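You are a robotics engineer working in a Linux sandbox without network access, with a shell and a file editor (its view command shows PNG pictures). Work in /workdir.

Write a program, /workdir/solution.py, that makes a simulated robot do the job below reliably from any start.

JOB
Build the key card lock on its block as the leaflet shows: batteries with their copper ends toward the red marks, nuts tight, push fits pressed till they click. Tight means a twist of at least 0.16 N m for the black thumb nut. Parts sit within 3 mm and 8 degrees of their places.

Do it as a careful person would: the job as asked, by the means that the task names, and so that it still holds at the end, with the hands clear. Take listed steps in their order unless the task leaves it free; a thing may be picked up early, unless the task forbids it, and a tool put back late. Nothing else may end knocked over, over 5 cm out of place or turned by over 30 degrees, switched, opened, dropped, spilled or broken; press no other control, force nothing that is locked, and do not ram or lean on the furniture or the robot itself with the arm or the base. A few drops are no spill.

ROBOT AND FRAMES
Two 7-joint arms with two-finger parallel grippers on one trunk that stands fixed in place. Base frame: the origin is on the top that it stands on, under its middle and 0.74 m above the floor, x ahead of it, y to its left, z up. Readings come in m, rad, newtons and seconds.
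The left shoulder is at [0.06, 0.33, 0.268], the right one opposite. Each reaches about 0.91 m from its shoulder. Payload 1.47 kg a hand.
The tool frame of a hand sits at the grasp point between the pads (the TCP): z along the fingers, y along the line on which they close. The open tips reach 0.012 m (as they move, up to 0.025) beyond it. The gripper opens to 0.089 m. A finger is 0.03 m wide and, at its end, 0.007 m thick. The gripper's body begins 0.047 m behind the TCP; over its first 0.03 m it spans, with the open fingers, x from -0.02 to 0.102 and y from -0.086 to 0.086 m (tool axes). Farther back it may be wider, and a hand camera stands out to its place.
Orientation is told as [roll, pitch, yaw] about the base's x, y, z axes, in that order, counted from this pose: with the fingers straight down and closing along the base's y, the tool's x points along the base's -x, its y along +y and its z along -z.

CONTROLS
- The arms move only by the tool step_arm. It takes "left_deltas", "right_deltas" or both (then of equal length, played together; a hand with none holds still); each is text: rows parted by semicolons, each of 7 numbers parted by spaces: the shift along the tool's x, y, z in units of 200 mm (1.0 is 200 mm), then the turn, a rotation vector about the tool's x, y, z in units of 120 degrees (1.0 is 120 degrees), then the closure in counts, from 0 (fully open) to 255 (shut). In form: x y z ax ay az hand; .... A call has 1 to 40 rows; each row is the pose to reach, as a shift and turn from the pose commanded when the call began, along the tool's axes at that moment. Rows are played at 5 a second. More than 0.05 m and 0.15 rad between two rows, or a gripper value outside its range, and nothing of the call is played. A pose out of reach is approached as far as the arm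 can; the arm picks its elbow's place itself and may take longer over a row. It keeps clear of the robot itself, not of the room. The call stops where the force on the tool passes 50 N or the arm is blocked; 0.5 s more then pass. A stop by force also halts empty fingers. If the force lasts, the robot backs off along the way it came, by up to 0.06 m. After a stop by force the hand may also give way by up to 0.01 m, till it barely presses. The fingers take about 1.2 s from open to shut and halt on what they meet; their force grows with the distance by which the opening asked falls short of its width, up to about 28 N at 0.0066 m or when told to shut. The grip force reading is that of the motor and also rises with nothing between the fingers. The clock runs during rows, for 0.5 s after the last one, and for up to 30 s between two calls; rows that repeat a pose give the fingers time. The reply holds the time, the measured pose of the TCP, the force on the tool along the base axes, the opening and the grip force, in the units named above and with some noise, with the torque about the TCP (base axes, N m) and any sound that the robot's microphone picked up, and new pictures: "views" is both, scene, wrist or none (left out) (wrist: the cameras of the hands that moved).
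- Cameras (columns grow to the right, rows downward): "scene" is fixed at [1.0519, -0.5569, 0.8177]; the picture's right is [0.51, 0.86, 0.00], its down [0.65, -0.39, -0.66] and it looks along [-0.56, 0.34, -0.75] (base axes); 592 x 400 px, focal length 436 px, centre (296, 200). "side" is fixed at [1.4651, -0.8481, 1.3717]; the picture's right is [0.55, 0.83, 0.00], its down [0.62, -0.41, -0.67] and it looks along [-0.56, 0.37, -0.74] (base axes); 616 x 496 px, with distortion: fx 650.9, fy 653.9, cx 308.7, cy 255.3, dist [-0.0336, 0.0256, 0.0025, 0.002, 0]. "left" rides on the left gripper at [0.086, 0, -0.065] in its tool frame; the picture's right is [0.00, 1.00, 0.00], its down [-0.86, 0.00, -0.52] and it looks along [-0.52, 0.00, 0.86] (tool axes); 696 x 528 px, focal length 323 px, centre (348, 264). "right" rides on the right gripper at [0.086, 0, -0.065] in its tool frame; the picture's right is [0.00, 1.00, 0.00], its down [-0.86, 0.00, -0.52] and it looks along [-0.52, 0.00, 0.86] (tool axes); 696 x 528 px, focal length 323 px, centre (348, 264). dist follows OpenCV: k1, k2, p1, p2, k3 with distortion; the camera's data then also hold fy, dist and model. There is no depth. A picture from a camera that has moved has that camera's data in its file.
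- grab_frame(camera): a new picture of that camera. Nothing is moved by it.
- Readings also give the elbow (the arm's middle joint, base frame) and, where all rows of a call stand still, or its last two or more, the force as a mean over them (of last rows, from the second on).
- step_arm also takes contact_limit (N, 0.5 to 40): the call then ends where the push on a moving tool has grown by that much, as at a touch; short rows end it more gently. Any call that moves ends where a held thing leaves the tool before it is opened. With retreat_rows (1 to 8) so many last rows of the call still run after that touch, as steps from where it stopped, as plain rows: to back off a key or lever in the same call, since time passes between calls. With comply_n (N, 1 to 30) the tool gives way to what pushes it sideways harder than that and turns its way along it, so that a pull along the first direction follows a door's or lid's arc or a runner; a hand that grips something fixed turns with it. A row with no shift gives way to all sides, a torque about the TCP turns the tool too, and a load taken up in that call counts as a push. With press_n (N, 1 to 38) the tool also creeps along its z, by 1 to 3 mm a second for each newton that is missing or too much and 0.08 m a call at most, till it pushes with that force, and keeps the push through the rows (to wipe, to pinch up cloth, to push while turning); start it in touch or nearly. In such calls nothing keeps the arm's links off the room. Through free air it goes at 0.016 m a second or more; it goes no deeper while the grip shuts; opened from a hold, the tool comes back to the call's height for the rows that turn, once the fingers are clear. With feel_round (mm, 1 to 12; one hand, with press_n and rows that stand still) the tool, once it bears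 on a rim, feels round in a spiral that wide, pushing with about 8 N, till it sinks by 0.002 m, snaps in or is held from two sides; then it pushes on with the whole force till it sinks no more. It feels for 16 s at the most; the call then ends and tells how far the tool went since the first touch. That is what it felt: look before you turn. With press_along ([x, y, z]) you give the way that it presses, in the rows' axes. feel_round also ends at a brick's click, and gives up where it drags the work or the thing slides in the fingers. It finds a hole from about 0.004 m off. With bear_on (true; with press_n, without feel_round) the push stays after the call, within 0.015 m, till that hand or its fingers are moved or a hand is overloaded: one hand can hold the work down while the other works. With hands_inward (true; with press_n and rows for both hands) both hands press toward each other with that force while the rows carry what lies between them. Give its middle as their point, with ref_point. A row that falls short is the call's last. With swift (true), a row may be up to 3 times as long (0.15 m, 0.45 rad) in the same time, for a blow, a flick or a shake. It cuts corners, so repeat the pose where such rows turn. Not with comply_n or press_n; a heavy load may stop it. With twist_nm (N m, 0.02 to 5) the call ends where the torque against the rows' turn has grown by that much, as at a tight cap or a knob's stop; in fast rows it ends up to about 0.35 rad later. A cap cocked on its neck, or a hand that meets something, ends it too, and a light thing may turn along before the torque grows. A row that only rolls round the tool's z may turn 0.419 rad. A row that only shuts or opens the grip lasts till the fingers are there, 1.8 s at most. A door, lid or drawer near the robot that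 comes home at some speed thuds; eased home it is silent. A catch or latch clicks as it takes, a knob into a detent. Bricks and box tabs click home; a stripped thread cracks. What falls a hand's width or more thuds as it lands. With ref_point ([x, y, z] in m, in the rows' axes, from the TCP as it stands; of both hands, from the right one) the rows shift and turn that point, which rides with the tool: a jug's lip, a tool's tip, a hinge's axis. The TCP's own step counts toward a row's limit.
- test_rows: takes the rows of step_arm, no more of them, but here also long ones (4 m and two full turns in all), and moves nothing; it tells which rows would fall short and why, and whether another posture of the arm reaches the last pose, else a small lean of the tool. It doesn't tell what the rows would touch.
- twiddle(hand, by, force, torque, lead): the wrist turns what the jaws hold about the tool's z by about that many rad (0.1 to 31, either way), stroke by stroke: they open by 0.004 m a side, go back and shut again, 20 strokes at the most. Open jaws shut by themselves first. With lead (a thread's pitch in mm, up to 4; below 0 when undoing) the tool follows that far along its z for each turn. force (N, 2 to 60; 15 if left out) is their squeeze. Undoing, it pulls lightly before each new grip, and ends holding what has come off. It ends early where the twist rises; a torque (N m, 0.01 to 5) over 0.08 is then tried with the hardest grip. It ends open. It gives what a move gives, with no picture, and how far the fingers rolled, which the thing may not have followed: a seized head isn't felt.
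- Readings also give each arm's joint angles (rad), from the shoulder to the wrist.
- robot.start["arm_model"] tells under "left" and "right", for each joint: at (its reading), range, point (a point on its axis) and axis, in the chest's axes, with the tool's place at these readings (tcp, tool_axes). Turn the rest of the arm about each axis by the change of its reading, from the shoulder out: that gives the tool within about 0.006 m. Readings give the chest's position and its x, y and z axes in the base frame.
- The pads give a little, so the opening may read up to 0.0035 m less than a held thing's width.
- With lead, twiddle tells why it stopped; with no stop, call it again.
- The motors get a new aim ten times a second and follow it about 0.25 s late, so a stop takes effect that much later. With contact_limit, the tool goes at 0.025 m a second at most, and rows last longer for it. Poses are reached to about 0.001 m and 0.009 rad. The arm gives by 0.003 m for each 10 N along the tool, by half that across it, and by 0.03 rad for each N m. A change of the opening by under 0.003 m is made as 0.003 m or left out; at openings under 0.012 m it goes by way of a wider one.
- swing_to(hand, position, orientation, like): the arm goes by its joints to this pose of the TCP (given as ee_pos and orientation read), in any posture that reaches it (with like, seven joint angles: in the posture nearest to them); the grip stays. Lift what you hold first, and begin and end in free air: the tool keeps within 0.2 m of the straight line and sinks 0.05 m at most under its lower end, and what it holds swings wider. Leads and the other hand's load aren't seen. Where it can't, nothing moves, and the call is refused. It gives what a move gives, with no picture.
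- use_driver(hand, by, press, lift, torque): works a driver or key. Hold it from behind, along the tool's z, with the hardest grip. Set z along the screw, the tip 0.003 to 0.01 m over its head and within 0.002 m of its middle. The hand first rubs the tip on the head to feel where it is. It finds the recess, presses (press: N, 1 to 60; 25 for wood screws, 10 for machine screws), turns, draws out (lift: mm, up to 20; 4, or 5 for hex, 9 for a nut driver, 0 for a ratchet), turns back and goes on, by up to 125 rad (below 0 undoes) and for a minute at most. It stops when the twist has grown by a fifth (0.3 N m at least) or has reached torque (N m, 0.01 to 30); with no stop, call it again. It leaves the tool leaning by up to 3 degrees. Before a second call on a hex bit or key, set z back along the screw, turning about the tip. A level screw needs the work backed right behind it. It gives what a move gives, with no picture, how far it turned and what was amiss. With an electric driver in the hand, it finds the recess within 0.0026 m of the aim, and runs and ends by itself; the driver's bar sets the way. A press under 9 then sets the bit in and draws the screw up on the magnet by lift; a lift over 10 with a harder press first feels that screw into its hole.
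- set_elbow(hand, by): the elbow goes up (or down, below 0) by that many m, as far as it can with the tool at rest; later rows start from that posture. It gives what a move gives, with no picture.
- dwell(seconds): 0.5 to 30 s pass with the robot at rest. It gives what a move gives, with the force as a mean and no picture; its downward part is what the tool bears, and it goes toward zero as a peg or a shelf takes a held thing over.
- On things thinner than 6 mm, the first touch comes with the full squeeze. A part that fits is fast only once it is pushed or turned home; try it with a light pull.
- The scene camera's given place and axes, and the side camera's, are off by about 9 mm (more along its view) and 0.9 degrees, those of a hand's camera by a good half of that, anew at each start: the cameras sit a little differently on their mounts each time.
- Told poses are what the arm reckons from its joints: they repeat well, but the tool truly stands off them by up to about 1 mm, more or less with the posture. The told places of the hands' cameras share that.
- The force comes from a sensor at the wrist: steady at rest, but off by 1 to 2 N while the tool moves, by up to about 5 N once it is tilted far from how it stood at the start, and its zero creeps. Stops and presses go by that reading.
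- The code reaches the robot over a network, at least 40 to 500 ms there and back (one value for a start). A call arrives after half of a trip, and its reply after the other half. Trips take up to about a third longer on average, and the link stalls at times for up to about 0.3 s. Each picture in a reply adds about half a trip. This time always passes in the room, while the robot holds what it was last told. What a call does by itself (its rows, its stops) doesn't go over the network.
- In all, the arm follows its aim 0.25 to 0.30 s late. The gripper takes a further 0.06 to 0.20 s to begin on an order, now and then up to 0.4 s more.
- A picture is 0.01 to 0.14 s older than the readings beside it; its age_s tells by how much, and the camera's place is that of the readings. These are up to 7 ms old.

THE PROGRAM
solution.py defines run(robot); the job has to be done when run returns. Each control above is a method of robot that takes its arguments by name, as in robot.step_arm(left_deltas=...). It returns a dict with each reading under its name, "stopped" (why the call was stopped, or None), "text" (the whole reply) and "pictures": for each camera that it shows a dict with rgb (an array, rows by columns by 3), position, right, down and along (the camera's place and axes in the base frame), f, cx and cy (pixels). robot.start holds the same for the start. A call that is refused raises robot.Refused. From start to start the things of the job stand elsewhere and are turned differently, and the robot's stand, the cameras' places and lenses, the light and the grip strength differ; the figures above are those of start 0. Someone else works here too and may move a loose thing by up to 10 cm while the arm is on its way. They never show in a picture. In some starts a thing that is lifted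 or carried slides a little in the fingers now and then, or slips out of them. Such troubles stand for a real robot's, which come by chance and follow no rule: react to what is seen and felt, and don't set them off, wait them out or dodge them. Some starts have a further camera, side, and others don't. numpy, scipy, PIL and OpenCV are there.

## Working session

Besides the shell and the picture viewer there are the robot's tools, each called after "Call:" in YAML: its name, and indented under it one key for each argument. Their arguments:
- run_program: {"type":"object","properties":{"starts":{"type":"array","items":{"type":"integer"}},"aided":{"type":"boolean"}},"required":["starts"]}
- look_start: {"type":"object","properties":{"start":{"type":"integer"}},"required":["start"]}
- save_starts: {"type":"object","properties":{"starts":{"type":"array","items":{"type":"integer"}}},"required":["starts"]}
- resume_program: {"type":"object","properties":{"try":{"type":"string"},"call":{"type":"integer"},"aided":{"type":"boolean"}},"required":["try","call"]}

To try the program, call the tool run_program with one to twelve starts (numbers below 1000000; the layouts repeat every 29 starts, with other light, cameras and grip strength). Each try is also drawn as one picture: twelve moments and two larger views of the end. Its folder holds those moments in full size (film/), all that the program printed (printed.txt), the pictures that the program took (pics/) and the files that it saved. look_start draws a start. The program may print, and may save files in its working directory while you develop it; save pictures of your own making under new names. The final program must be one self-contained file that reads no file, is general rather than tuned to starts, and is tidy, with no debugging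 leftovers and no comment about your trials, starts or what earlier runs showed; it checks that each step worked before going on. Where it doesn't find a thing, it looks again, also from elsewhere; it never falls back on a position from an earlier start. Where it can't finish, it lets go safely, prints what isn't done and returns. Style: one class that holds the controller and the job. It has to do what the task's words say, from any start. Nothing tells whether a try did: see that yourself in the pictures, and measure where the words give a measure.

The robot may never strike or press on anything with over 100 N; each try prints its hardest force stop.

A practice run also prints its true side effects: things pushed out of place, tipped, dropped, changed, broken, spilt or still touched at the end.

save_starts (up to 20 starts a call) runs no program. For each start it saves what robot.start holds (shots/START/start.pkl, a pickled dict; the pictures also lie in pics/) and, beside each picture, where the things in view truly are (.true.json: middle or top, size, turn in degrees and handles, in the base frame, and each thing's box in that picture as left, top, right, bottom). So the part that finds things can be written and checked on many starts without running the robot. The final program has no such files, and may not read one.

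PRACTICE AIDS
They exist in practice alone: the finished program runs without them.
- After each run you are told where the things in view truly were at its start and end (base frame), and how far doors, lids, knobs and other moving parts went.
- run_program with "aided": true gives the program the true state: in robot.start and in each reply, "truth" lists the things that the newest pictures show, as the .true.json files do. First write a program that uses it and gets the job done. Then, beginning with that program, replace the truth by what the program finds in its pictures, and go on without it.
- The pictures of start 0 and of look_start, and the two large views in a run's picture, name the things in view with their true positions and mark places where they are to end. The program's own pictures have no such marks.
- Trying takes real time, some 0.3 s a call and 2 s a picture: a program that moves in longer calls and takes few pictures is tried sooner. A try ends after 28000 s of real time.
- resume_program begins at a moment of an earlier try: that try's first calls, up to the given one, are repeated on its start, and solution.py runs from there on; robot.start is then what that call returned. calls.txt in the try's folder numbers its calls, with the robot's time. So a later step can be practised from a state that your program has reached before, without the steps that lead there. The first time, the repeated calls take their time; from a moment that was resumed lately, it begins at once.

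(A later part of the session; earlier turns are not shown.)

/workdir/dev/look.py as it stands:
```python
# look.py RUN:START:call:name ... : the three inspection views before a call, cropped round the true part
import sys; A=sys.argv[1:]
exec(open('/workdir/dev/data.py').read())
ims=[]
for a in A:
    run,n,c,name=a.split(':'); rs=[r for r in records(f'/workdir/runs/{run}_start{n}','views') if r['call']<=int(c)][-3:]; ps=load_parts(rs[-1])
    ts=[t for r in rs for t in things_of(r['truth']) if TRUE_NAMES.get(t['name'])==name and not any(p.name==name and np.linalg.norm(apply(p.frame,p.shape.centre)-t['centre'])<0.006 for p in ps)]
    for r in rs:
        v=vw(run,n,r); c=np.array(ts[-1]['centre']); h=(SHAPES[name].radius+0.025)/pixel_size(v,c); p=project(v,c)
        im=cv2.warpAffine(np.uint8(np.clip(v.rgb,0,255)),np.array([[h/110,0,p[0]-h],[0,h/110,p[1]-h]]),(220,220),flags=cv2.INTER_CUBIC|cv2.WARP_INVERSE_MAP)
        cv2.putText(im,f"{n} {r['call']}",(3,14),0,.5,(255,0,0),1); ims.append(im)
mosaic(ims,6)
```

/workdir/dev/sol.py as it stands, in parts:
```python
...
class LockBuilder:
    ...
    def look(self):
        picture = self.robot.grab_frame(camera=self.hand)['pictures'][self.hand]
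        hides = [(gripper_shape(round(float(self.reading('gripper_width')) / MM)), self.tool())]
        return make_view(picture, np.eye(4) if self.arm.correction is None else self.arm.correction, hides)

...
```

View /tmp/m.png

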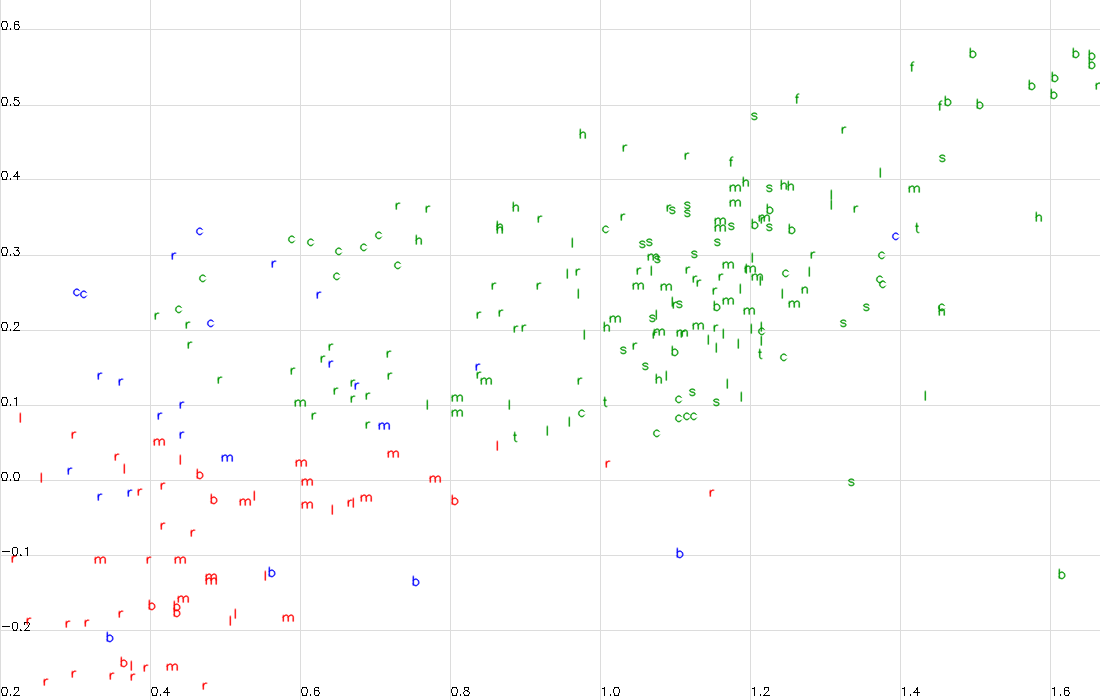

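```bash
cd /workdir
sed -n 128,165p dev/s1_geo.py; sed -n 192,221p dev/s1_geo.py; cat dev/t_plan.py
```

```text
            else:
                angle = np.pi * spread(3 * counts[k, b] + 4)
                ring = half[k, b] * (np.cos(angle) * unit[b] + np.sin(angle) * unit[c])
                lines = [(ring + side * half[k, a] * unit[a], np.cos(angle) * unit[c] - np.sin(angle) * unit[b])
                         for side in (-1, 1)]
            for edge, tangent in lines:
                points.append(mid[k] + edge)
                tangents.append(tangent)
                owner += [k] * len(edge)
    points, signs = np.vstack(points), np.array(list(product((-1, 1), repeat=3)))
    corners = (mid[axis < 0, None] + half[axis < 0, None] * signs).reshape(-1, 3)
    return SimpleNamespace(solids=solids, mid=mid, half=half, axis=axis, paint=paint, weight=weight, counts=counts,
                           low=low.min(0), high=high.max(0), centre=centre, radius=np.linalg.norm(high.max(0) - centre),
                           points=points, tangents=np.vstack(tangents), owner=np.array(owner, int),
                           outline=np.vstack([corners, points[::len(points) // 250 + 1]]))


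def spread(count):
    return ((np.arange(count) + 0.5) / count * 2 - 1)[:, None]


def edge_points(shape, eye):
    """Points on the sharp edges and on the outlines of the cylinders as seen from eye."""
    points, tangents, owner = [shape.points], [shape.tangents], [shape.owner]
    for k in np.flatnonzero((shape.weight > 0) & (shape.axis >= 0)):
        a = shape.axis[k]
        along, count = np.eye(3)[a], shape.counts[k, a]
        out = (eye - shape.mid[k]) * (1 - along)
        ratio = shape.half[k, (a + 1) % 3] / (np.linalg.norm(out) + 1e-9)
        cos = min(1.0, ratio)
        for side in (-1, 1):
            flank = (cos * out + side * np.sqrt(1 - cos * cos) * np.cross(along, out)) * ratio
            points.append(shape.mid[k] + flank + spread(count) * shape.half[k, a] * along)
            tangents.append(np.tile(along, (count, 1)))
            owner.append(np.full(count, k))
    return np.vstack(points), np.vstack(tangents), np.concatenate(owner)




def distances(scene, points, beyond=0.08):
    """Signed distance of each point from the nearest thing of a scene, a list of (shape, pose)."""
    least = np.full(len(points), beyond)
    for shape, frame in scene:
        local = apply(inv(frame), points)
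        near = np.flatnonzero((np.maximum(shape.low - local, local - shape.high) < beyond).all(1))
        offset = np.abs(local[near, None] - shape.mid)
        out = offset - shape.half
        for k in np.flatnonzero(shape.axis >= 0):
            b, c = (shape.axis[k] + 1) % 3, (shape.axis[k] + 2) % 3
            out[:, k, b], out[:, k, c] = np.hypot(offset[:, k, b], offset[:, k, c]) - shape.half[k, b], -1
        signed = np.linalg.norm(np.maximum(out, 0), axis=2) + np.minimum(out.max(2), 0)
        least[near] = np.minimum(least[near], signed.min(1))
    return least


def outline(scene):
    return np.vstack([apply(frame, shape.outline) for shape, frame in scene])


def riding(load, tool):
    return [(shape, tool @ frame) for shape, frame in load]


def clearance(scene, other):
    return min(distances(scene, outline(other)).min(), distances(other, outline(scene)).min())


import sys,os,json,glob,pickle,time
sys.path.insert(0,'/workdir/dev'); os.chdir('/tmp')
exec(open('/workdir/dev/sol.py').read()+open('/workdir/dev/xdev.py').read())
LOG=sys.stdout
def offline(n):
    st=pickle.load(open(f'/workdir/shots/{n}/start.pkl','rb'))
    T=json.load(open(f'/workdir/shots/0/pics/000_scene.true.json'))['things']
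    B0=true_frame(T[0],BLOCK)
    b=[t for f in glob.glob(f'/workdir/shots/{n}/pics/000_*.true.json') for t in json.load(open(f))['things'] if t['name']=='lock test block'][0]
    st['truth']=T
    d=Dev(SimpleNamespace(start=st,Refused=Exception)); d.from_truth()
    M=true_frame(b,BLOCK)@inv(B0); d.block=M@d.block
    for p in d.parts: p.frame=M@p.frame
    d.rests=[(a,M@f) for a,f in d.rests]
    d.hand=min(HANDS, key=lambda h: np.linalg.norm(d.block[:3, 3] - d.arms[h].points[0])); d.arm.correction=np.eye(4)
    return d
if __name__=='__main__':
  for n in map(int,sys.argv[1:]):
    d=offline(n); print('== start',n)
    for name,kind in KINDS.items():
        for seat in kind.seats:
            part,p=d.choose(name,seat)
            if p: d.hand=p.hand; d.arm.correction=np.eye(4)
            part.frame=d.block@seat; part.seat=seat
```

```bash
cd /workdir && ls dev runs && wc -l dev/s*.py solution.py
```

```text
dev:
base0.py
blk.py
blockfit.pkl
blockfit2.pkl
build.sh
cp.py
crop.py
data.py
ed.py
fin.py
fitall.py
fitlib.py
fitparts.py
geo.py
go5.sh
ins.py
lg.sh
look.py
mos.py
mv.py
nutcases.pkl
partfit.pkl
parts0.py
pc.py
s1_geo.py
s2_kit.py
s3_vision.py
s3b_find.py
s3c_askew.py
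s4_arm.py
s5_job.py
s6_run.py
sec.sh
sheet.py
sol.py
t5.py
t_accept.py
t_askew.py
t_block.py
t_confirm.py
t_loose.py
t_lying.py
t_mover.py
t_plan.py
t_travel.py
ta.sh
tests_027.py
tests_028.py
tests_030.py
tests_031.py
tests_033.py
tests_034.py
tl.sh
tr.py
ua.py
ucal.pkl
vs.py
x3.py
x4.py
x5.py
xdev.py

runs:
003_start6
004_start0
005_start0
006_start0
007_start0
008_start0
009_start0
010_start0
011_start0
012_start0
013_start0
014_start0
015_start0
016_start0
017_start0
018_start10
018_start13
018_start17
018_start2
018_start20
018_start22
018_start24
018_start26
018_start5
018_start9
019_start22
019_start24
019_start9
020_start1
020_start2
020_start20
020_start22
020_start24
020_start3
020_start4
020_start5
020_start6
020_start7
020_start8
020_start9
021_start1
021_start2
021_start20
021_start22
021_start24
021_start26
021_start4
021_start5
021_start6
021_start7
021_start9
022_start30
022_start31
022_start33
022_start34
022_start36
022_start38
022_start49
022_start51
022_start55
023_start58
023_start61
023_start66
023_start67
023_start68
023_start69
023_start70
023_start71
023_start72
023_start80
024_start81
024_start82
024_start83
024_start84
024_start85
024_start86
024_start87
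024_start88
024_start89
024_start90
025_start103
025_start104
025_start105
025_start106
025_start107
025_start108
025_start110
025_start112
025_start114
025_start115
026_start116
026_start117
026_start118
026_start119
026_start120
027_start121
027_start122
027_start123
027_start124
027_start126
027_start127
027_start128
027_start129
027_start130
027_start132
028_start133
028_start134
028_start135
028_start136
028_start137
028_start138
028_start139
028_start140
028_start141
028_start142
029_start143
030_start144
030_start145
030_start146
030_start147
030_start148
030_start149
030_start150
030_start154
030_start165
030_start167
031_start151
031_start152
031_start169
031_start171
031_start174
031_start175
031_start176
031_start177
031_start178
031_start179
032_start200
032_start201
032_start202
032_start204
032_start207
032_start212
032_start216
032_start220
032_start223
032_start225
033_start180
033_start181
033_start183
033_start191
033_start192
033_start196
033_start199
033_start201
033_start207
033_start223
034_start181
034_start182
034_start184
034_start185
034_start186
034_start187
034_start188
034_start194
034_start195
034_start196
   221 dev/s1_geo.py
   248 dev/s2_kit.py
   214 dev/s3_vision.py
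   165 dev/s3b_find.py
   128 dev/s3c_askew.py
   143 dev/s4_arm.py
   824 dev/s5_job.py
     4 dev/s6_run.py
    11 dev/sheet.py
  1943 dev/sol.py
  1947 solution.py
  5848 total
```

```bash
cd /workdir && cat dev/s1_geo.py dev/s2_kit.py
```

```text
"""Builds the key card lock on its test block.

Every thing of the kit is known by its shape, made of boxes and cylinders. The shapes are matched to the
pictures, first by their colours to find them and then by their edges to measure them. The hand cameras are
calibrated on the block. Lengths are in metres, except in the tables of shapes, which are in millimetres.
"""
from functools import lru_cache
from itertools import islice, product
from types import SimpleNamespace

import cv2
import numpy as np
from scipy.spatial.transform import Rotation

MM = 1e-3
DEG = np.pi / 180
DOWN = np.diag([-1.0, 1.0, -1.0])


# ---------------------------------------------------------------- frames

def rot(vector):
    return cv2.Rodrigues(np.asarray(vector, float))[0]


def rotvec(matrix):
    return Rotation.from_matrix(matrix[:3, :3]).as_rotvec()


def pose(xyz=(0, 0, 0), turn=(0, 0, 0)):
    frame = np.eye(4)
    frame[:3, :3] = turn if np.ndim(turn) == 2 else rot(turn)
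    frame[:3, 3] = xyz
    return frame


def flat(x, y, z, yaw=0.0):
    return pose((x, y, z), (0, 0, yaw))


def inv(frame):
    return pose(-frame[:3, :3].T @ frame[:3, 3], frame[:3, :3].T)


def apply(frame, points):
    return np.asarray(points, float) @ frame[:3, :3].T + frame[:3, 3]


def raised(frame, by):
    return pose((0, 0, by)) @ frame


def yaw_of(frame):
    return np.arctan2(frame[1, 0], frame[0, 0])


def slant(direction):
    """Angle between a direction and straight down."""
    return np.arccos(np.clip(-direction[2] / np.linalg.norm(direction), -1, 1))


def tilt_of(frame):
    return slant(-frame[:3, 2])


def wrap(angle):
    return (angle + np.pi) % (2 * np.pi) - np.pi


def gap(a, b):
    """Distance and angle between two poses."""
    return np.linalg.norm(a[:3, 3] - b[:3, 3]), np.linalg.norm(rotvec(inv(a) @ b))


def between(a, b, share):
    step = inv(a) @ b
    return a @ pose(step[:3, 3] * share, rotvec(step) * share)


# ---------------------------------------------------------------- shapes

# colour facing up, colour facing sideways, and by what factor it may be lighter or darker (metals mirror the room)
PAINT = {
    'mat': ((132, 140, 122), (90, 96, 83), 1.2), 'wood': ((95, 65, 42), (45, 36, 25), 1),
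    'plate': ((180, 185, 180), (110, 113, 106), 1), 'black': ((28, 27, 26), (11, 11, 11), 1),
    'red': ((235, 80, 45), (120, 35, 15), 1), 'white': ((226, 225, 212), (200, 198, 188), 1),
    'blue': ((75, 138, 202), (30, 70, 115), 1), 'copper': ((100, 48, 10), (70, 38, 12), 1.5),
    'green': ((14, 110, 50), (5, 60, 25), 1), 'orange': ((240, 150, 70), (110, 52, 11), 1),
    'steel': ((105, 95, 84), (110, 112, 100), 1.8), 'brass': ((115, 75, 8), (62, 48, 11), 1.5),
    'bronze': ((92, 72, 43), (69, 63, 37), 1.3), 'grey': ((56, 55, 53), (18, 19, 17), 1),
    'pine': ((180, 152, 110), (140, 115, 78), 1), 'hole': ((32, 28, 22), (32, 28, 22), 1),
}
PAINTS = list(PAINT)
FACING_UP, FACING_SIDE, SHINE = (np.array([PAINT[name][k] for name in PAINTS], float) for k in range(3))


def box(x0, x1, y0, y1, z0, z1, paint, weight=1.0):
    """A solid; its weight tells how much its edges count in a fit."""
    low, high = np.sort([[x0, y0, z0], [x1, y1, z1]], axis=0) * MM
    return low, high, -1, PAINTS.index(paint), weight


def cylinder(axis, u, v, radius, start, end, paint, weight=1.0):
    low, high = [u - radius, v - radius], [u + radius, v + radius]
    low.insert(axis, start)
    high.insert(axis, end)
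    return np.array(low) * MM, np.array(high) * MM, axis, PAINTS.index(paint), weight


def rim(x0, x1, y, wall, z0, z1, paint, weight=1.0):
    return [box(x0, x0 + wall, -y, y, z0, z1, paint, weight), box(x1 - wall, x1, -y, y, z0, z1, paint, weight),
            box(x0, x1, -y, wall - y, z0, z1, paint, weight), box(x0, x1, y - wall, y, z0, z1, paint, weight)]


def make_shape(solids, spacing=1.2 * MM):
    """A rigid thing, with points spread along the sharp edges of its solids."""
    low, high, axis, paint, weight = (np.array(column) for column in zip(*solids))
    mid, half, centre = (low + high) / 2, (high - low) / 2, (low.min(0) + high.max(0)) / 2
    counts = np.maximum(2, np.round(2 * half / spacing)).astype(int)
    points, tangents, owner, unit = [np.zeros((0, 3))], [np.zeros((0, 3))], [], np.eye(3)
    for k in np.flatnonzero(weight > 0):
        for a in (range(3) if axis[k] < 0 else [axis[k]]):
            b, c = (a + 1) % 3, (a + 2) % 3
            if axis[k] < 0:
                row = spread(counts[k, a]) * half[k, a] * unit[a]
                lines = [(row + sb * half[k, b] * unit[b] + sc * half[k, c] * unit[c], np.tile(unit[a], (len(row), 1)))
                         for sb in (-1, 1) for sc in (-1, 1)]
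            else:
                angle = np.pi * spread(3 * counts[k, b] + 4)
                ring = half[k, b] * (np.cos(angle) * unit[b] + np.sin(angle) * unit[c])
                lines = [(ring + side * half[k, a] * unit[a], np.cos(angle) * unit[c] - np.sin(angle) * unit[b])
                         for side in (-1, 1)]
            for edge, tangent in lines:
                points.append(mid[k] + edge)
                tangents.append(tangent)
                owner += [k] * len(edge)
    points, signs = np.vstack(points), np.array(list(product((-1, 1), repeat=3)))
    corners = (mid[axis < 0, None] + half[axis < 0, None] * signs).reshape(-1, 3)
    return SimpleNamespace(solids=solids, mid=mid, half=half, axis=axis, paint=paint, weight=weight, counts=counts,
                           low=low.min(0), high=high.max(0), centre=centre, radius=np.linalg.norm(high.max(0) - centre),
                           points=points, tangents=np.vstack(tangents), owner=np.array(owner, int),
                           outline=np.vstack([corners, points[::len(points) // 250 + 1]]))


def spread(count):
    return ((np.arange(count) + 0.5) / count * 2 - 1)[:, None]


def edge_points(shape, eye):
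    """Points on the sharp edges and on the outlines of the cylinders as seen from eye."""
    points, tangents, owner = [shape.points], [shape.tangents], [shape.owner]
    for k in np.flatnonzero((shape.weight > 0) & (shape.axis >= 0)):
        a = shape.axis[k]
        along, count = np.eye(3)[a], shape.counts[k, a]
        out = (eye - shape.mid[k]) * (1 - along)
        ratio = shape.half[k, (a + 1) % 3] / (np.linalg.norm(out) + 1e-9)
        cos = min(1.0, ratio)
        for side in (-1, 1):
            flank = (cos * out + side * np.sqrt(1 - cos * cos) * np.cross(along, out)) * ratio
            points.append(shape.mid[k] + flank + spread(count) * shape.half[k, a] * along)
            tangents.append(np.tile(along, (count, 1)))
            owner.append(np.full(count, k))
    return np.vstack(points), np.vstack(tangents), np.concatenate(owner)


def cast(shape, eye, rays):
    """Distance, solid and surface normal at which each unit ray from eye first meets the shape."""
    best, which, normal = np.full(len(rays), np.inf), np.zeros(len(rays), int), np.zeros((len(rays), 3))
    for k, axis in enumerate(shape.axis):
        to, half = shape.mid[k] - eye, shape.half[k]
        near = np.flatnonzero(to @ to - np.maximum(rays @ to, 0) ** 2 <= half @ half)
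        if not len(near):
            continue
        ray = rays[near] + 1e-12
        enter, leave = (to - np.sign(ray) * half) / ray, (to + np.sign(ray) * half) / ray
        b, c = (axis + 1) % 3, (axis + 2) % 3
        if axis >= 0:
            square, dot = ray[:, b] ** 2 + ray[:, c] ** 2, ray[:, b] * to[b] + ray[:, c] * to[c]
            rest = dot * dot - square * (to[b] ** 2 + to[c] ** 2 - half[b] ** 2)
            root = np.sqrt(np.maximum(rest, 0))
            enter[:, b] = enter[:, c] = np.where(rest > 0, (dot - root) / square, np.inf)
            leave[:, b] = leave[:, c] = (dot + root) / square
        distance, face = enter.max(1), enter.argmax(1)
        hit = (distance < leave.min(1)) & (distance > 0) & (distance < best[near])
        distance, face, ray, near = distance[hit], face[hit], ray[hit], near[hit]
        facing = -np.eye(3)[face] * np.sign(ray)
        if axis >= 0:
            outward = (ray * distance[:, None] - to) * (1 - np.eye(3)[axis]) / half[b]
            facing = np.where((face == axis)[:, None], facing, outward)
        best[near], which[near], normal[near] = distance, k, facing
    return best, which, normal


def distances(scene, points, beyond=0.08):
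    """Signed distance of each point from the nearest thing of a scene, a list of (shape, pose)."""
    least = np.full(len(points), beyond)
    for shape, frame in scene:
        local = apply(inv(frame), points)
        near = np.flatnonzero((np.maximum(shape.low - local, local - shape.high) < beyond).all(1))
        offset = np.abs(local[near, None] - shape.mid)
        out = offset - shape.half
        for k in np.flatnonzero(shape.axis >= 0):
            b, c = (shape.axis[k] + 1) % 3, (shape.axis[k] + 2) % 3
            out[:, k, b], out[:, k, c] = np.hypot(offset[:, k, b], offset[:, k, c]) - shape.half[k, b], -1
        signed = np.linalg.norm(np.maximum(out, 0), axis=2) + np.minimum(out.max(2), 0)
        least[near] = np.minimum(least[near], signed.min(1))
    return least


def outline(scene):
    return np.vstack([apply(frame, shape.outline) for shape, frame in scene])


def riding(load, tool):
    return [(shape, tool @ frame) for shape, frame in load]


def clearance(scene, other):
    return min(distances(scene, outline(other)).min(), distances(other, outline(scene)).min())


# ---------------------------------------------------------------- the kit and the gripper

MAT = (-0.395, 0.395), (-0.235, 0.085)
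MAT_TOP = 0.008
BOTH = (-1, 1)
GOLDEN_ANGLE = 137.5 * DEG
STUDS = (-149.1, 39)
PITCH = 0.8 * MM
THREAD = 6 * 2 * np.pi
DROOP = pose((0, -2.5 * MM, 0.8 * MM), (6 * DEG, 0, 0))

BLOCK = make_shape([
    box(-179.4, 179.4, -47.35, 47.35, 0, 39.9, 'wood', 0.3), box(-157.8, 157.8, -25, 25, 39.9, 43.2, 'plate', 0.6),
    *rim(-140.2, -14.3, 23.6, 3.5, 43.2, 47, 'plate', 0.5), *rim(16.2, 27.85, 15.2, 2.7, 43.2, 50.05, 'black', 2),
    *rim(46.2, 67.85, 18.9, 2.5, 43.2, 47.5, 'plate'), cylinder(2, 99, 0, 16.3, 43.2, 46.7, 'plate'),
    *[cylinder(2, -2, 16 * side, 2.7, 43.2, 49.9, 'brass') for side in BOTH],
    *[cylinder(2, 78.6, 7.15 * side, 1.9, 43.2, 54.8, 'plate') for side in BOTH],
    *[cylinder(2, x, 0, 4.4, 43.2, 71, 'plate') for x in STUDS],
    *[cylinder(2, x, 0, 2.35, 71, 84.5, 'steel') for x in STUDS], cylinder(2, 138, 0, 2.95, 43.2, 82.4, 'steel')])

SHAPES = {
    'holder': make_shape([
        box(-59.3, 59.3, -19.5, 19.5, 0, 3.7, 'black'), box(-2, 2, -19.5, 19.5, 0, 15.1, 'black'),
        box(-59.3, 59.3, -0.9, 0.9, 0, 10, 'black'), box(54.7, 59.3, -19.5, 19.5, 15.1, 15.4, 'red'),
        *[box(54.7 * end, 59.3 * end, -19.5, 19.5, 0, 15.1, 'black') for end in BOTH],
        *[box(x0, x1, 17.2 * side, 19.5 * side, 0, 10.3, 'black') for side in BOTH
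          for x0, x1 in ((-59.3, -41), (-16.4, 16.4), (41, 59.3))],
        *[box(x - dx, x + dx, 9.05 * side - dy, 9.05 * side + dy, 3.7, top, paint) for side in BOTH
          for x in (-16.1, 41) for dx, dy, top, paint in ((8, 4.35, 3.75, 'red'), (4, 1, 3.8, 'white'),
                                                          (1, 4, 3.8, 'white'))],
        *[box(x - 3.5, x + 3.5, 8.05 * side, 10.05 * side, 3.7, 3.8, 'white') for side in BOTH
          for x in (-43.2, 13.9)]]),
    'battery': make_shape([
        cylinder(0, 0, 7.1, 6.85, -24.8, 10, 'blue'), cylinder(0, 0, 7.1, 6.85, 10, 22.3, 'copper'),
        cylinder(0, 0, 7.1, 6.7, 22.3, 23.05, 'blue', 0.3), cylinder(0, 0, 7.1, 2.5, 23.05, 24.8, 'steel', 0)]),
    'reader': make_shape([
        box(-17.9, 17.9, -20.9, 20.9, 8.2, 9.8, 'green'), box(-14.9, 4.6, -10.85, 10.85, 9.8, 20.6, 'steel'),
        box(8.5, 13.5, -12, 12, 2, 8.2, 'black', 0),
        *[box(x - 2.5, x + 2.5, 14 * side, 18 * side, 9.8, 11, 'black') for side in BOTH for x in (-10.6, -1.6)]]),
    'motor': make_shape([
        box(-7.9, 7.9, -16, 16, 0, 3.2, 'orange'), box(-7.95, 7.95, -16, -4.1, 3.2, 17.5, 'orange'),
        box(-7, 7, -4.1, 15, 3.2, 14.8, 'steel', 0.2)]),
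    'follower': make_shape([
        cylinder(2, 0, 0, 12.8, 0, 13, 'brass'), box(-23.8, -11.5, -3.85, 3.85, 5, 13, 'brass', 2),
        box(-4.1, 4.1, -4.1, 4.1, -0.02, 13.02, 'hole', 0.5)]),
    'spindle': make_shape([box(-4, 4, -4, 4, 0, 50.1, 'steel'), cylinder(2, 0, 0, 8.3, 22.4, 26.1, 'steel')]),
    'cover': make_shape([
        box(-161.9, 161.9, -28.85, 28.85, 0, 34.1, 'bronze'), box(-79.9, 9.8, -21.8, 21.8, 34, 34.5, 'black'),
        cylinder(2, -35, 0, 5.85, 34, 34.55, 'white'), box(-73, -70.8, -9, 9, 34, 34.55, 'green'),
        *[cylinder(2, x, 0, radius, 34, 34.12, 'black')
          for x, radius in zip((*STUDS, 99, 138), (3.3, 3.3, 6.5, 3.9))]]),
    'nut': make_shape([cylinder(2, 0, 0, 11.15, 0, 11.4, 'grey'), cylinder(2, 0, 0, 10.2, 11.4, 12.7, 'grey'),
                       cylinder(2, 0, 0, 9.1, 12.7, 13.9, 'grey')]),
    'turn': make_shape([cylinder(2, 0, 0, 12.85, 0, 8.9, 'steel'),
                        box(-12.55, 12.55, -3.25, 3.25, 8.9, 22.5, 'steel')]),
    'lever': make_shape([cylinder(2, 0, 0, 11.9, 0, 19, 'steel'), cylinder(2, 0, 0, 10, 19, 42.3, 'steel'),
                         cylinder(1, 0, 33, 9, -107.2, 0, 'steel')]),
}

# the wooden rests on which some parts lie ready, in the frames of these parts
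RESTS = {
    'battery': make_shape([box(15 * end, 23 * end, 7.8 * side, 10.7 * side, 0, 3, 'pine', 0.1)
                           for end in BOTH for side in BOTH]),
    'reader': make_shape([box(x - 3, x + 3, -15, 15, 0, 8, 'pine', 0.1) for x in (-14.3, 3.7)]),
    'spindle': make_shape([box(-10.7, 10.7, -10.7, 10.7, 0, 18, 'pine')]),
    'lever': make_shape([box(-15, 15, -99, -87, 0, 24, 'pine', 0.1)]),
}
ON_RESTS = {name: make_shape(SHAPES[name].solids + rest.solids) for name, rest in RESTS.items()}


def without_rests(scene, name):
    return [(shape, frame) for shape, frame in scene if shape is not RESTS.get(name)]


# the room behind the block that is left to the leaflet on its stand, in the block's frame
LEAFLET = make_shape([box(-420, 420, 100 + 0.56 * z, 440, z - 8, z + 22, 'white') for z in range(0, 270, 30)], 25 * MM)
COLUMN = make_shape([cylinder(2, 0, 0, 70, 0, 330, 'white')], 15 * MM)


def make_grip(closing, *bounds, spin=None, cost=0):
    """The pads meet the faces of a box that lie across the closing axis; they may be spun about a round axis."""
    low, high = np.sort(np.reshape(bounds, (3, 2))).T * MM
    half = (high - low) / 2 * (1 - np.eye(3)[closing])
    patch = np.stack(np.meshgrid(*(np.linspace(-size, size, 7 if size else 1) for size in half)), -1).reshape(-1, 3)
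    return SimpleNamespace(centre=(low + high) / 2, width=(high - low)[closing], closing=np.eye(3)[closing],
                           patch=patch, spin=None if spin is None else np.eye(3)[spin], cost=cost)


def make_kind(seats, floor, entry, entered, grips, spare, button=None, alike=(2, 1), sprung=0, slack=9, lean=61):
    """How a kind of part goes on.

    The fingertips stay above floor. The part can first meet its seat when it is entry above it, and it has found
    its way in once it is less than entered above it. The spare grips only serve to right a part or to free it.
    A push fit is pressed at its button, and springs may hold it up by sprung till then. alike is an axis and the
    number of turns about it after which the part is the same. To let go of it, the fingers open by slack.
    At the seat, the tool slants by less than lean."""
    return SimpleNamespace(
        seats=[pose(np.array(seat) * MM) for seat in seats], grips=grips, spare=spare, floor=floor * MM,
        entry=entry * MM, entered=entered * MM, button=button and np.array(button) * MM,
        alike=[rot(np.eye(3)[alike[0]] * 2 * np.pi * k / alike[1]) for k in range(alike[1])],
        yaws=alike[1] if alike[0] == 2 else 1, sprung=sprung * MM, slack=slack * MM, lean=lean * DEG)


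# in the order of the leaflet
KINDS = {
    'holder': make_kind(
        [(-77, 0, 43.2)], floor=5, entry=4, entered=2.4, button=(0, 0, 15.1),
        grips=[make_grip(1, -12, 12, -19.6, 19.6, 7, 15)],
        spare=[make_grip(0, -2, 2, -12, 12, 12, 15, cost=2), make_grip(2, -2, 2, -17, 17, 0, 15.1),
               *(make_grip(1, 44 * end, 58 * end, -19.6, 19.6, 7, 15) for end in BOTH)]),
    'battery': make_kind(
        [(-77 + x, y, 47) for y in (-9.05, 9.05) for x in (-28.4, 28.4)], floor=-3, entry=12, entered=8.5,
        button=(0, 0, 13.6), alike=(0, 24), sprung=7.5, slack=5,
        grips=[make_grip(1, -7, 7, -6.9, 6.9, 7, 7, spin=0)],
        spare=[make_grip(0, -24.8, 24.8, -1.5, 1.5, 5.5, 8.5)]),
    'reader': make_kind(
        [(11, 0, 42)], floor=3.8, entry=8, entered=6.7, button=(0, 0, 20.6),
        grips=[make_grip(1, 4, 18, -20.9, 20.9, 7, 9.8)],
        spare=[make_grip(1, -14, 4, -10.85, 10.85, 14, 20), make_grip(0, -14.9, 4.6, -10, 10, 14, 20),
               make_grip(1, -18, -4, -20.9, 20.9, 8, 10)]),
    'motor': make_kind(
        [(57, 0, 43.2)], floor=6, entry=5, entered=1.9, button=(0, -9, 17.5),
        grips=[make_grip(1, -7, 7, -16, 16, 9, 15)],
        spare=[make_grip(1, -7, 7, -16, 16, 0, 8), make_grip(0, -7.95, 7.95, -15, -3, 2, 16)]),
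    'follower': make_kind(
        [(99, 0, 43.2)], floor=4.5, entry=7, entered=1,
        grips=[make_grip(1, 0, 0, -12.9, 12.9, 6, 13)],
        spare=[make_grip(1, 0, 0, -12.9, 12.9, 1, 12, spin=2), make_grip(2, -10, 10, -10, 10, 0, 13),
               make_grip(0, -23.8, 12.9, -2, 2, 6, 12, cost=1)]),
    'spindle': make_kind(
        [(99, 0, 43.2)], floor=15, entry=14, entered=4, alike=(2, 4),
        grips=[make_grip(axis, -4, 4, -4, 4, 32, 50) for axis in (0, 1)],
        spare=[make_grip(1, 0, 0, -8.3, 8.3, 22.4, 26.1, spin=2), make_grip(2, -3, 3, -3, 3, 0, 50.5, cost=4)]),
    'cover': make_kind(
        [(0, 0, 40)], floor=8, entry=55, entered=1.2,
        grips=[make_grip(1, -12, 12, -29, 29, 14, 32)],
        spare=[make_grip(1, -12, 12, -29, 29, 2, 20), make_grip(2, -12, 12, -29, 29, 0, 34)]),
    'nut': make_kind(
        [(x, 0, 74) for x in STUDS], floor=3.5, entry=11, entered=6.5, alike=(2, 12), lean=1,
        grips=[make_grip(1, 0, 0, -10.9, 10.9, 5, 11.5, spin=2)],
        spare=[make_grip(1, 0, 0, -10.9, 10.9, 0, 6, spin=2), make_grip(2, -8, 8, -8, 8, 0, 13.9)]),
    'turn': make_kind(
        [(138, 0, 74.5)], floor=10.5, entry=9, entered=5, button=(0, 0, 22.5), alike=(2, 2),
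        grips=[make_grip(1, -12, 12, -4, 4, 13, 23)],
        spare=[make_grip(0, -12.8, 12.8, -2, 2, 3, 20)]),
    'lever': make_kind(
        [(99, 0, 74.5)], floor=6, entry=20, entered=8, button=(0, 0, 42.3), lean=91,
        grips=[make_grip(0, -8.8, 8.8, -41, -17, 33, 33, spin=1),
               make_grip(0, -8.8, 8.8, -72, -48, 33, 33, spin=1, cost=3)],
        spare=[make_grip(1, 0, 0, -11.9, 11.9, 2, 14)]),
}
EASIEST_SEEN_FIRST = 'cover', 'holder', 'lever', 'battery', 'reader', 'motor', 'follower', 'nut', 'turn', 'spindle'


def margin(block, points):
    """How far these points lie inside the mat's edge."""
    return ((MAT - apply(inv(block), points)[..., :2, None]) * BOTH).min((-2, -1))


def heights(block, points):
    """How high these points are above the mat or, beside it, above the table."""
    return points[:, 2] - MAT_TOP * (block is None or margin(block, points) > -MM)


def ground_gap(shape, frame):
    return apply(frame, shape.outline)[:, 2].min() - MAT_TOP


def on_mat(shape, frame):
    return raised(frame, -ground_gap(shape, frame))


def lie(name, up):
    """The pose in which a part rests on the bare mat with this direction of its own upward."""
    turned = pose(turn=Rotation.align_vectors([(0, 0, 1)], [up])[0].as_matrix()) @ pose(-SHAPES[name].centre)
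    return on_mat(SHAPES[name], turned)


# how parts can lie when they are off their rests or have fallen over, the most upright first
UPWARD = {
    'holder': [(0, 0, 1), (0, 1, 0), (0, -1, 0)],
    'reader': [(0.23, 0, 0.97), (0.97, 0, -0.25), (0, 0, -1)],
    'motor': [(0, 0, 1), (1, 0, 0), (-1, 0, 0), (0, -0.14, -1)],
    'follower': [(0, 0, 1), (-1, 0, 0), (0, 0, -1)],
    'spindle': [(0, 0, 1), (1, 0, 0)],
    'cover': [(0, 0, 1), (0, 1, 0), (0, -1, 0), (0, 0, -1)],
    'nut': [(0, 0, 1), (1, 0, 0), (0, 0, -1)],
    'turn': [(0, 0, 1), (0, 0.82, -0.58)],
    'lever': [(0, 0.24, 0.97), (1, 0.02, 0), (-1, 0.02, 0), (0, 0, -1)],
}
LIES = {name: [lie(name, up) for up in UPWARD.get(name, [(0, 0, 1)])] for name in KINDS}


def settled(name, frame):
    """A part's pose, turned about its middle into the nearest of the ways in which it can lie."""
    ups = [frame[:3, :3] @ alike @ rest[2, :3] for rest in LIES[name] for alike in KINDS[name].alike]
    turn = Rotation.align_vectors([(0, 0, 1)], [max(ups, key=lambda up: up[2])])[0].as_matrix()
    middle = apply(frame, SHAPES[name].centre)
    return pose(middle, turn) @ pose(-middle) @ frame


def toppling(name, rest, up):
    """Poses between a way to lie and another upward direction, from which a part topples into that way to lie."""
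    axis = np.cross(rest[2, :3], up)
    for angle in np.array([15, 25, 35, 45]) * DEG if abs(up @ rest[2, :3]) < 0.75 else []:
        frame = lie(name, rot(angle * axis / np.linalg.norm(axis)) @ rest[2, :3])
        points = apply(frame, SHAPES[name].outline)
        if points[points[:, 2].argmin()] @ np.cross(frame[:3, :3] @ axis, (0, 0, 1)) < -MM:
            yield frame


def better_lies(name, frame, near_side):
    """Poses in which to set down a part so that it comes to lie more upright than it does, the best first.

    A fallen lever is rolled instead, till that side is up which the hand can get at on the block."""
    up = frame[2, :3]
    if name == 'lever':
        ways = [(near_side, 0.02, 0), (0, 0, -1)] * bool(max(up[2], up[0] * near_side) < 0.9)
        return [lie(name, way) for way in ways if up @ way < 0.9]
    return [halt for rest in LIES[name] if rest[2, 2] > up[2] + 0.02 for halt in (rest, *toppling(name, rest, up))]


def yaws_alike(name, frame):
    """In how many turns about the vertical a part that lies so looks the same."""
    return KINDS[name].yaws if abs(frame[2, 2]) > 0.99 else 1


FULL_OPENING = 0.0888
CAMERA = pose((0.086, 0, -0.065), np.array([[0, -0.855, -0.518], [1, 0, 0], [0, -0.518, 0.855]]))


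def tip_reach(opening):
    """How far the fingertips, which swing on links, stand beyond the tool's point at this opening."""
    return np.sqrt(0.055 ** 2 - (opening / 2 - 0.009) ** 2) - 0.0296


@lru_cache(maxsize=None)
def gripper_shape(opening_mm):
    y, tip = opening_mm / 2, tip_reach(opening_mm * MM) / MM
    solids = [box(-29, 30, -53, 53, -150, -45, 'white'), box(72, 108, -16, 16, -97, -62, 'black')]
    for s in BOTH:
        solids += [box(-15, 15, s * y, s * (y + 7), tip - 38, tip, 'black'),
                   box(-9, 9, s * (y + 7), s * (y + 12.5), tip - 40, tip - 9, 'black'),
                   box(-15, 15, s * y, s * (y + 22), tip - 70, tip - 36, 'black'),
                   box(-9, 9, s * y, s * (y + 50), tip - 80, tip - 54, 'black')]
    return make_shape(solids, 5 * MM)
```

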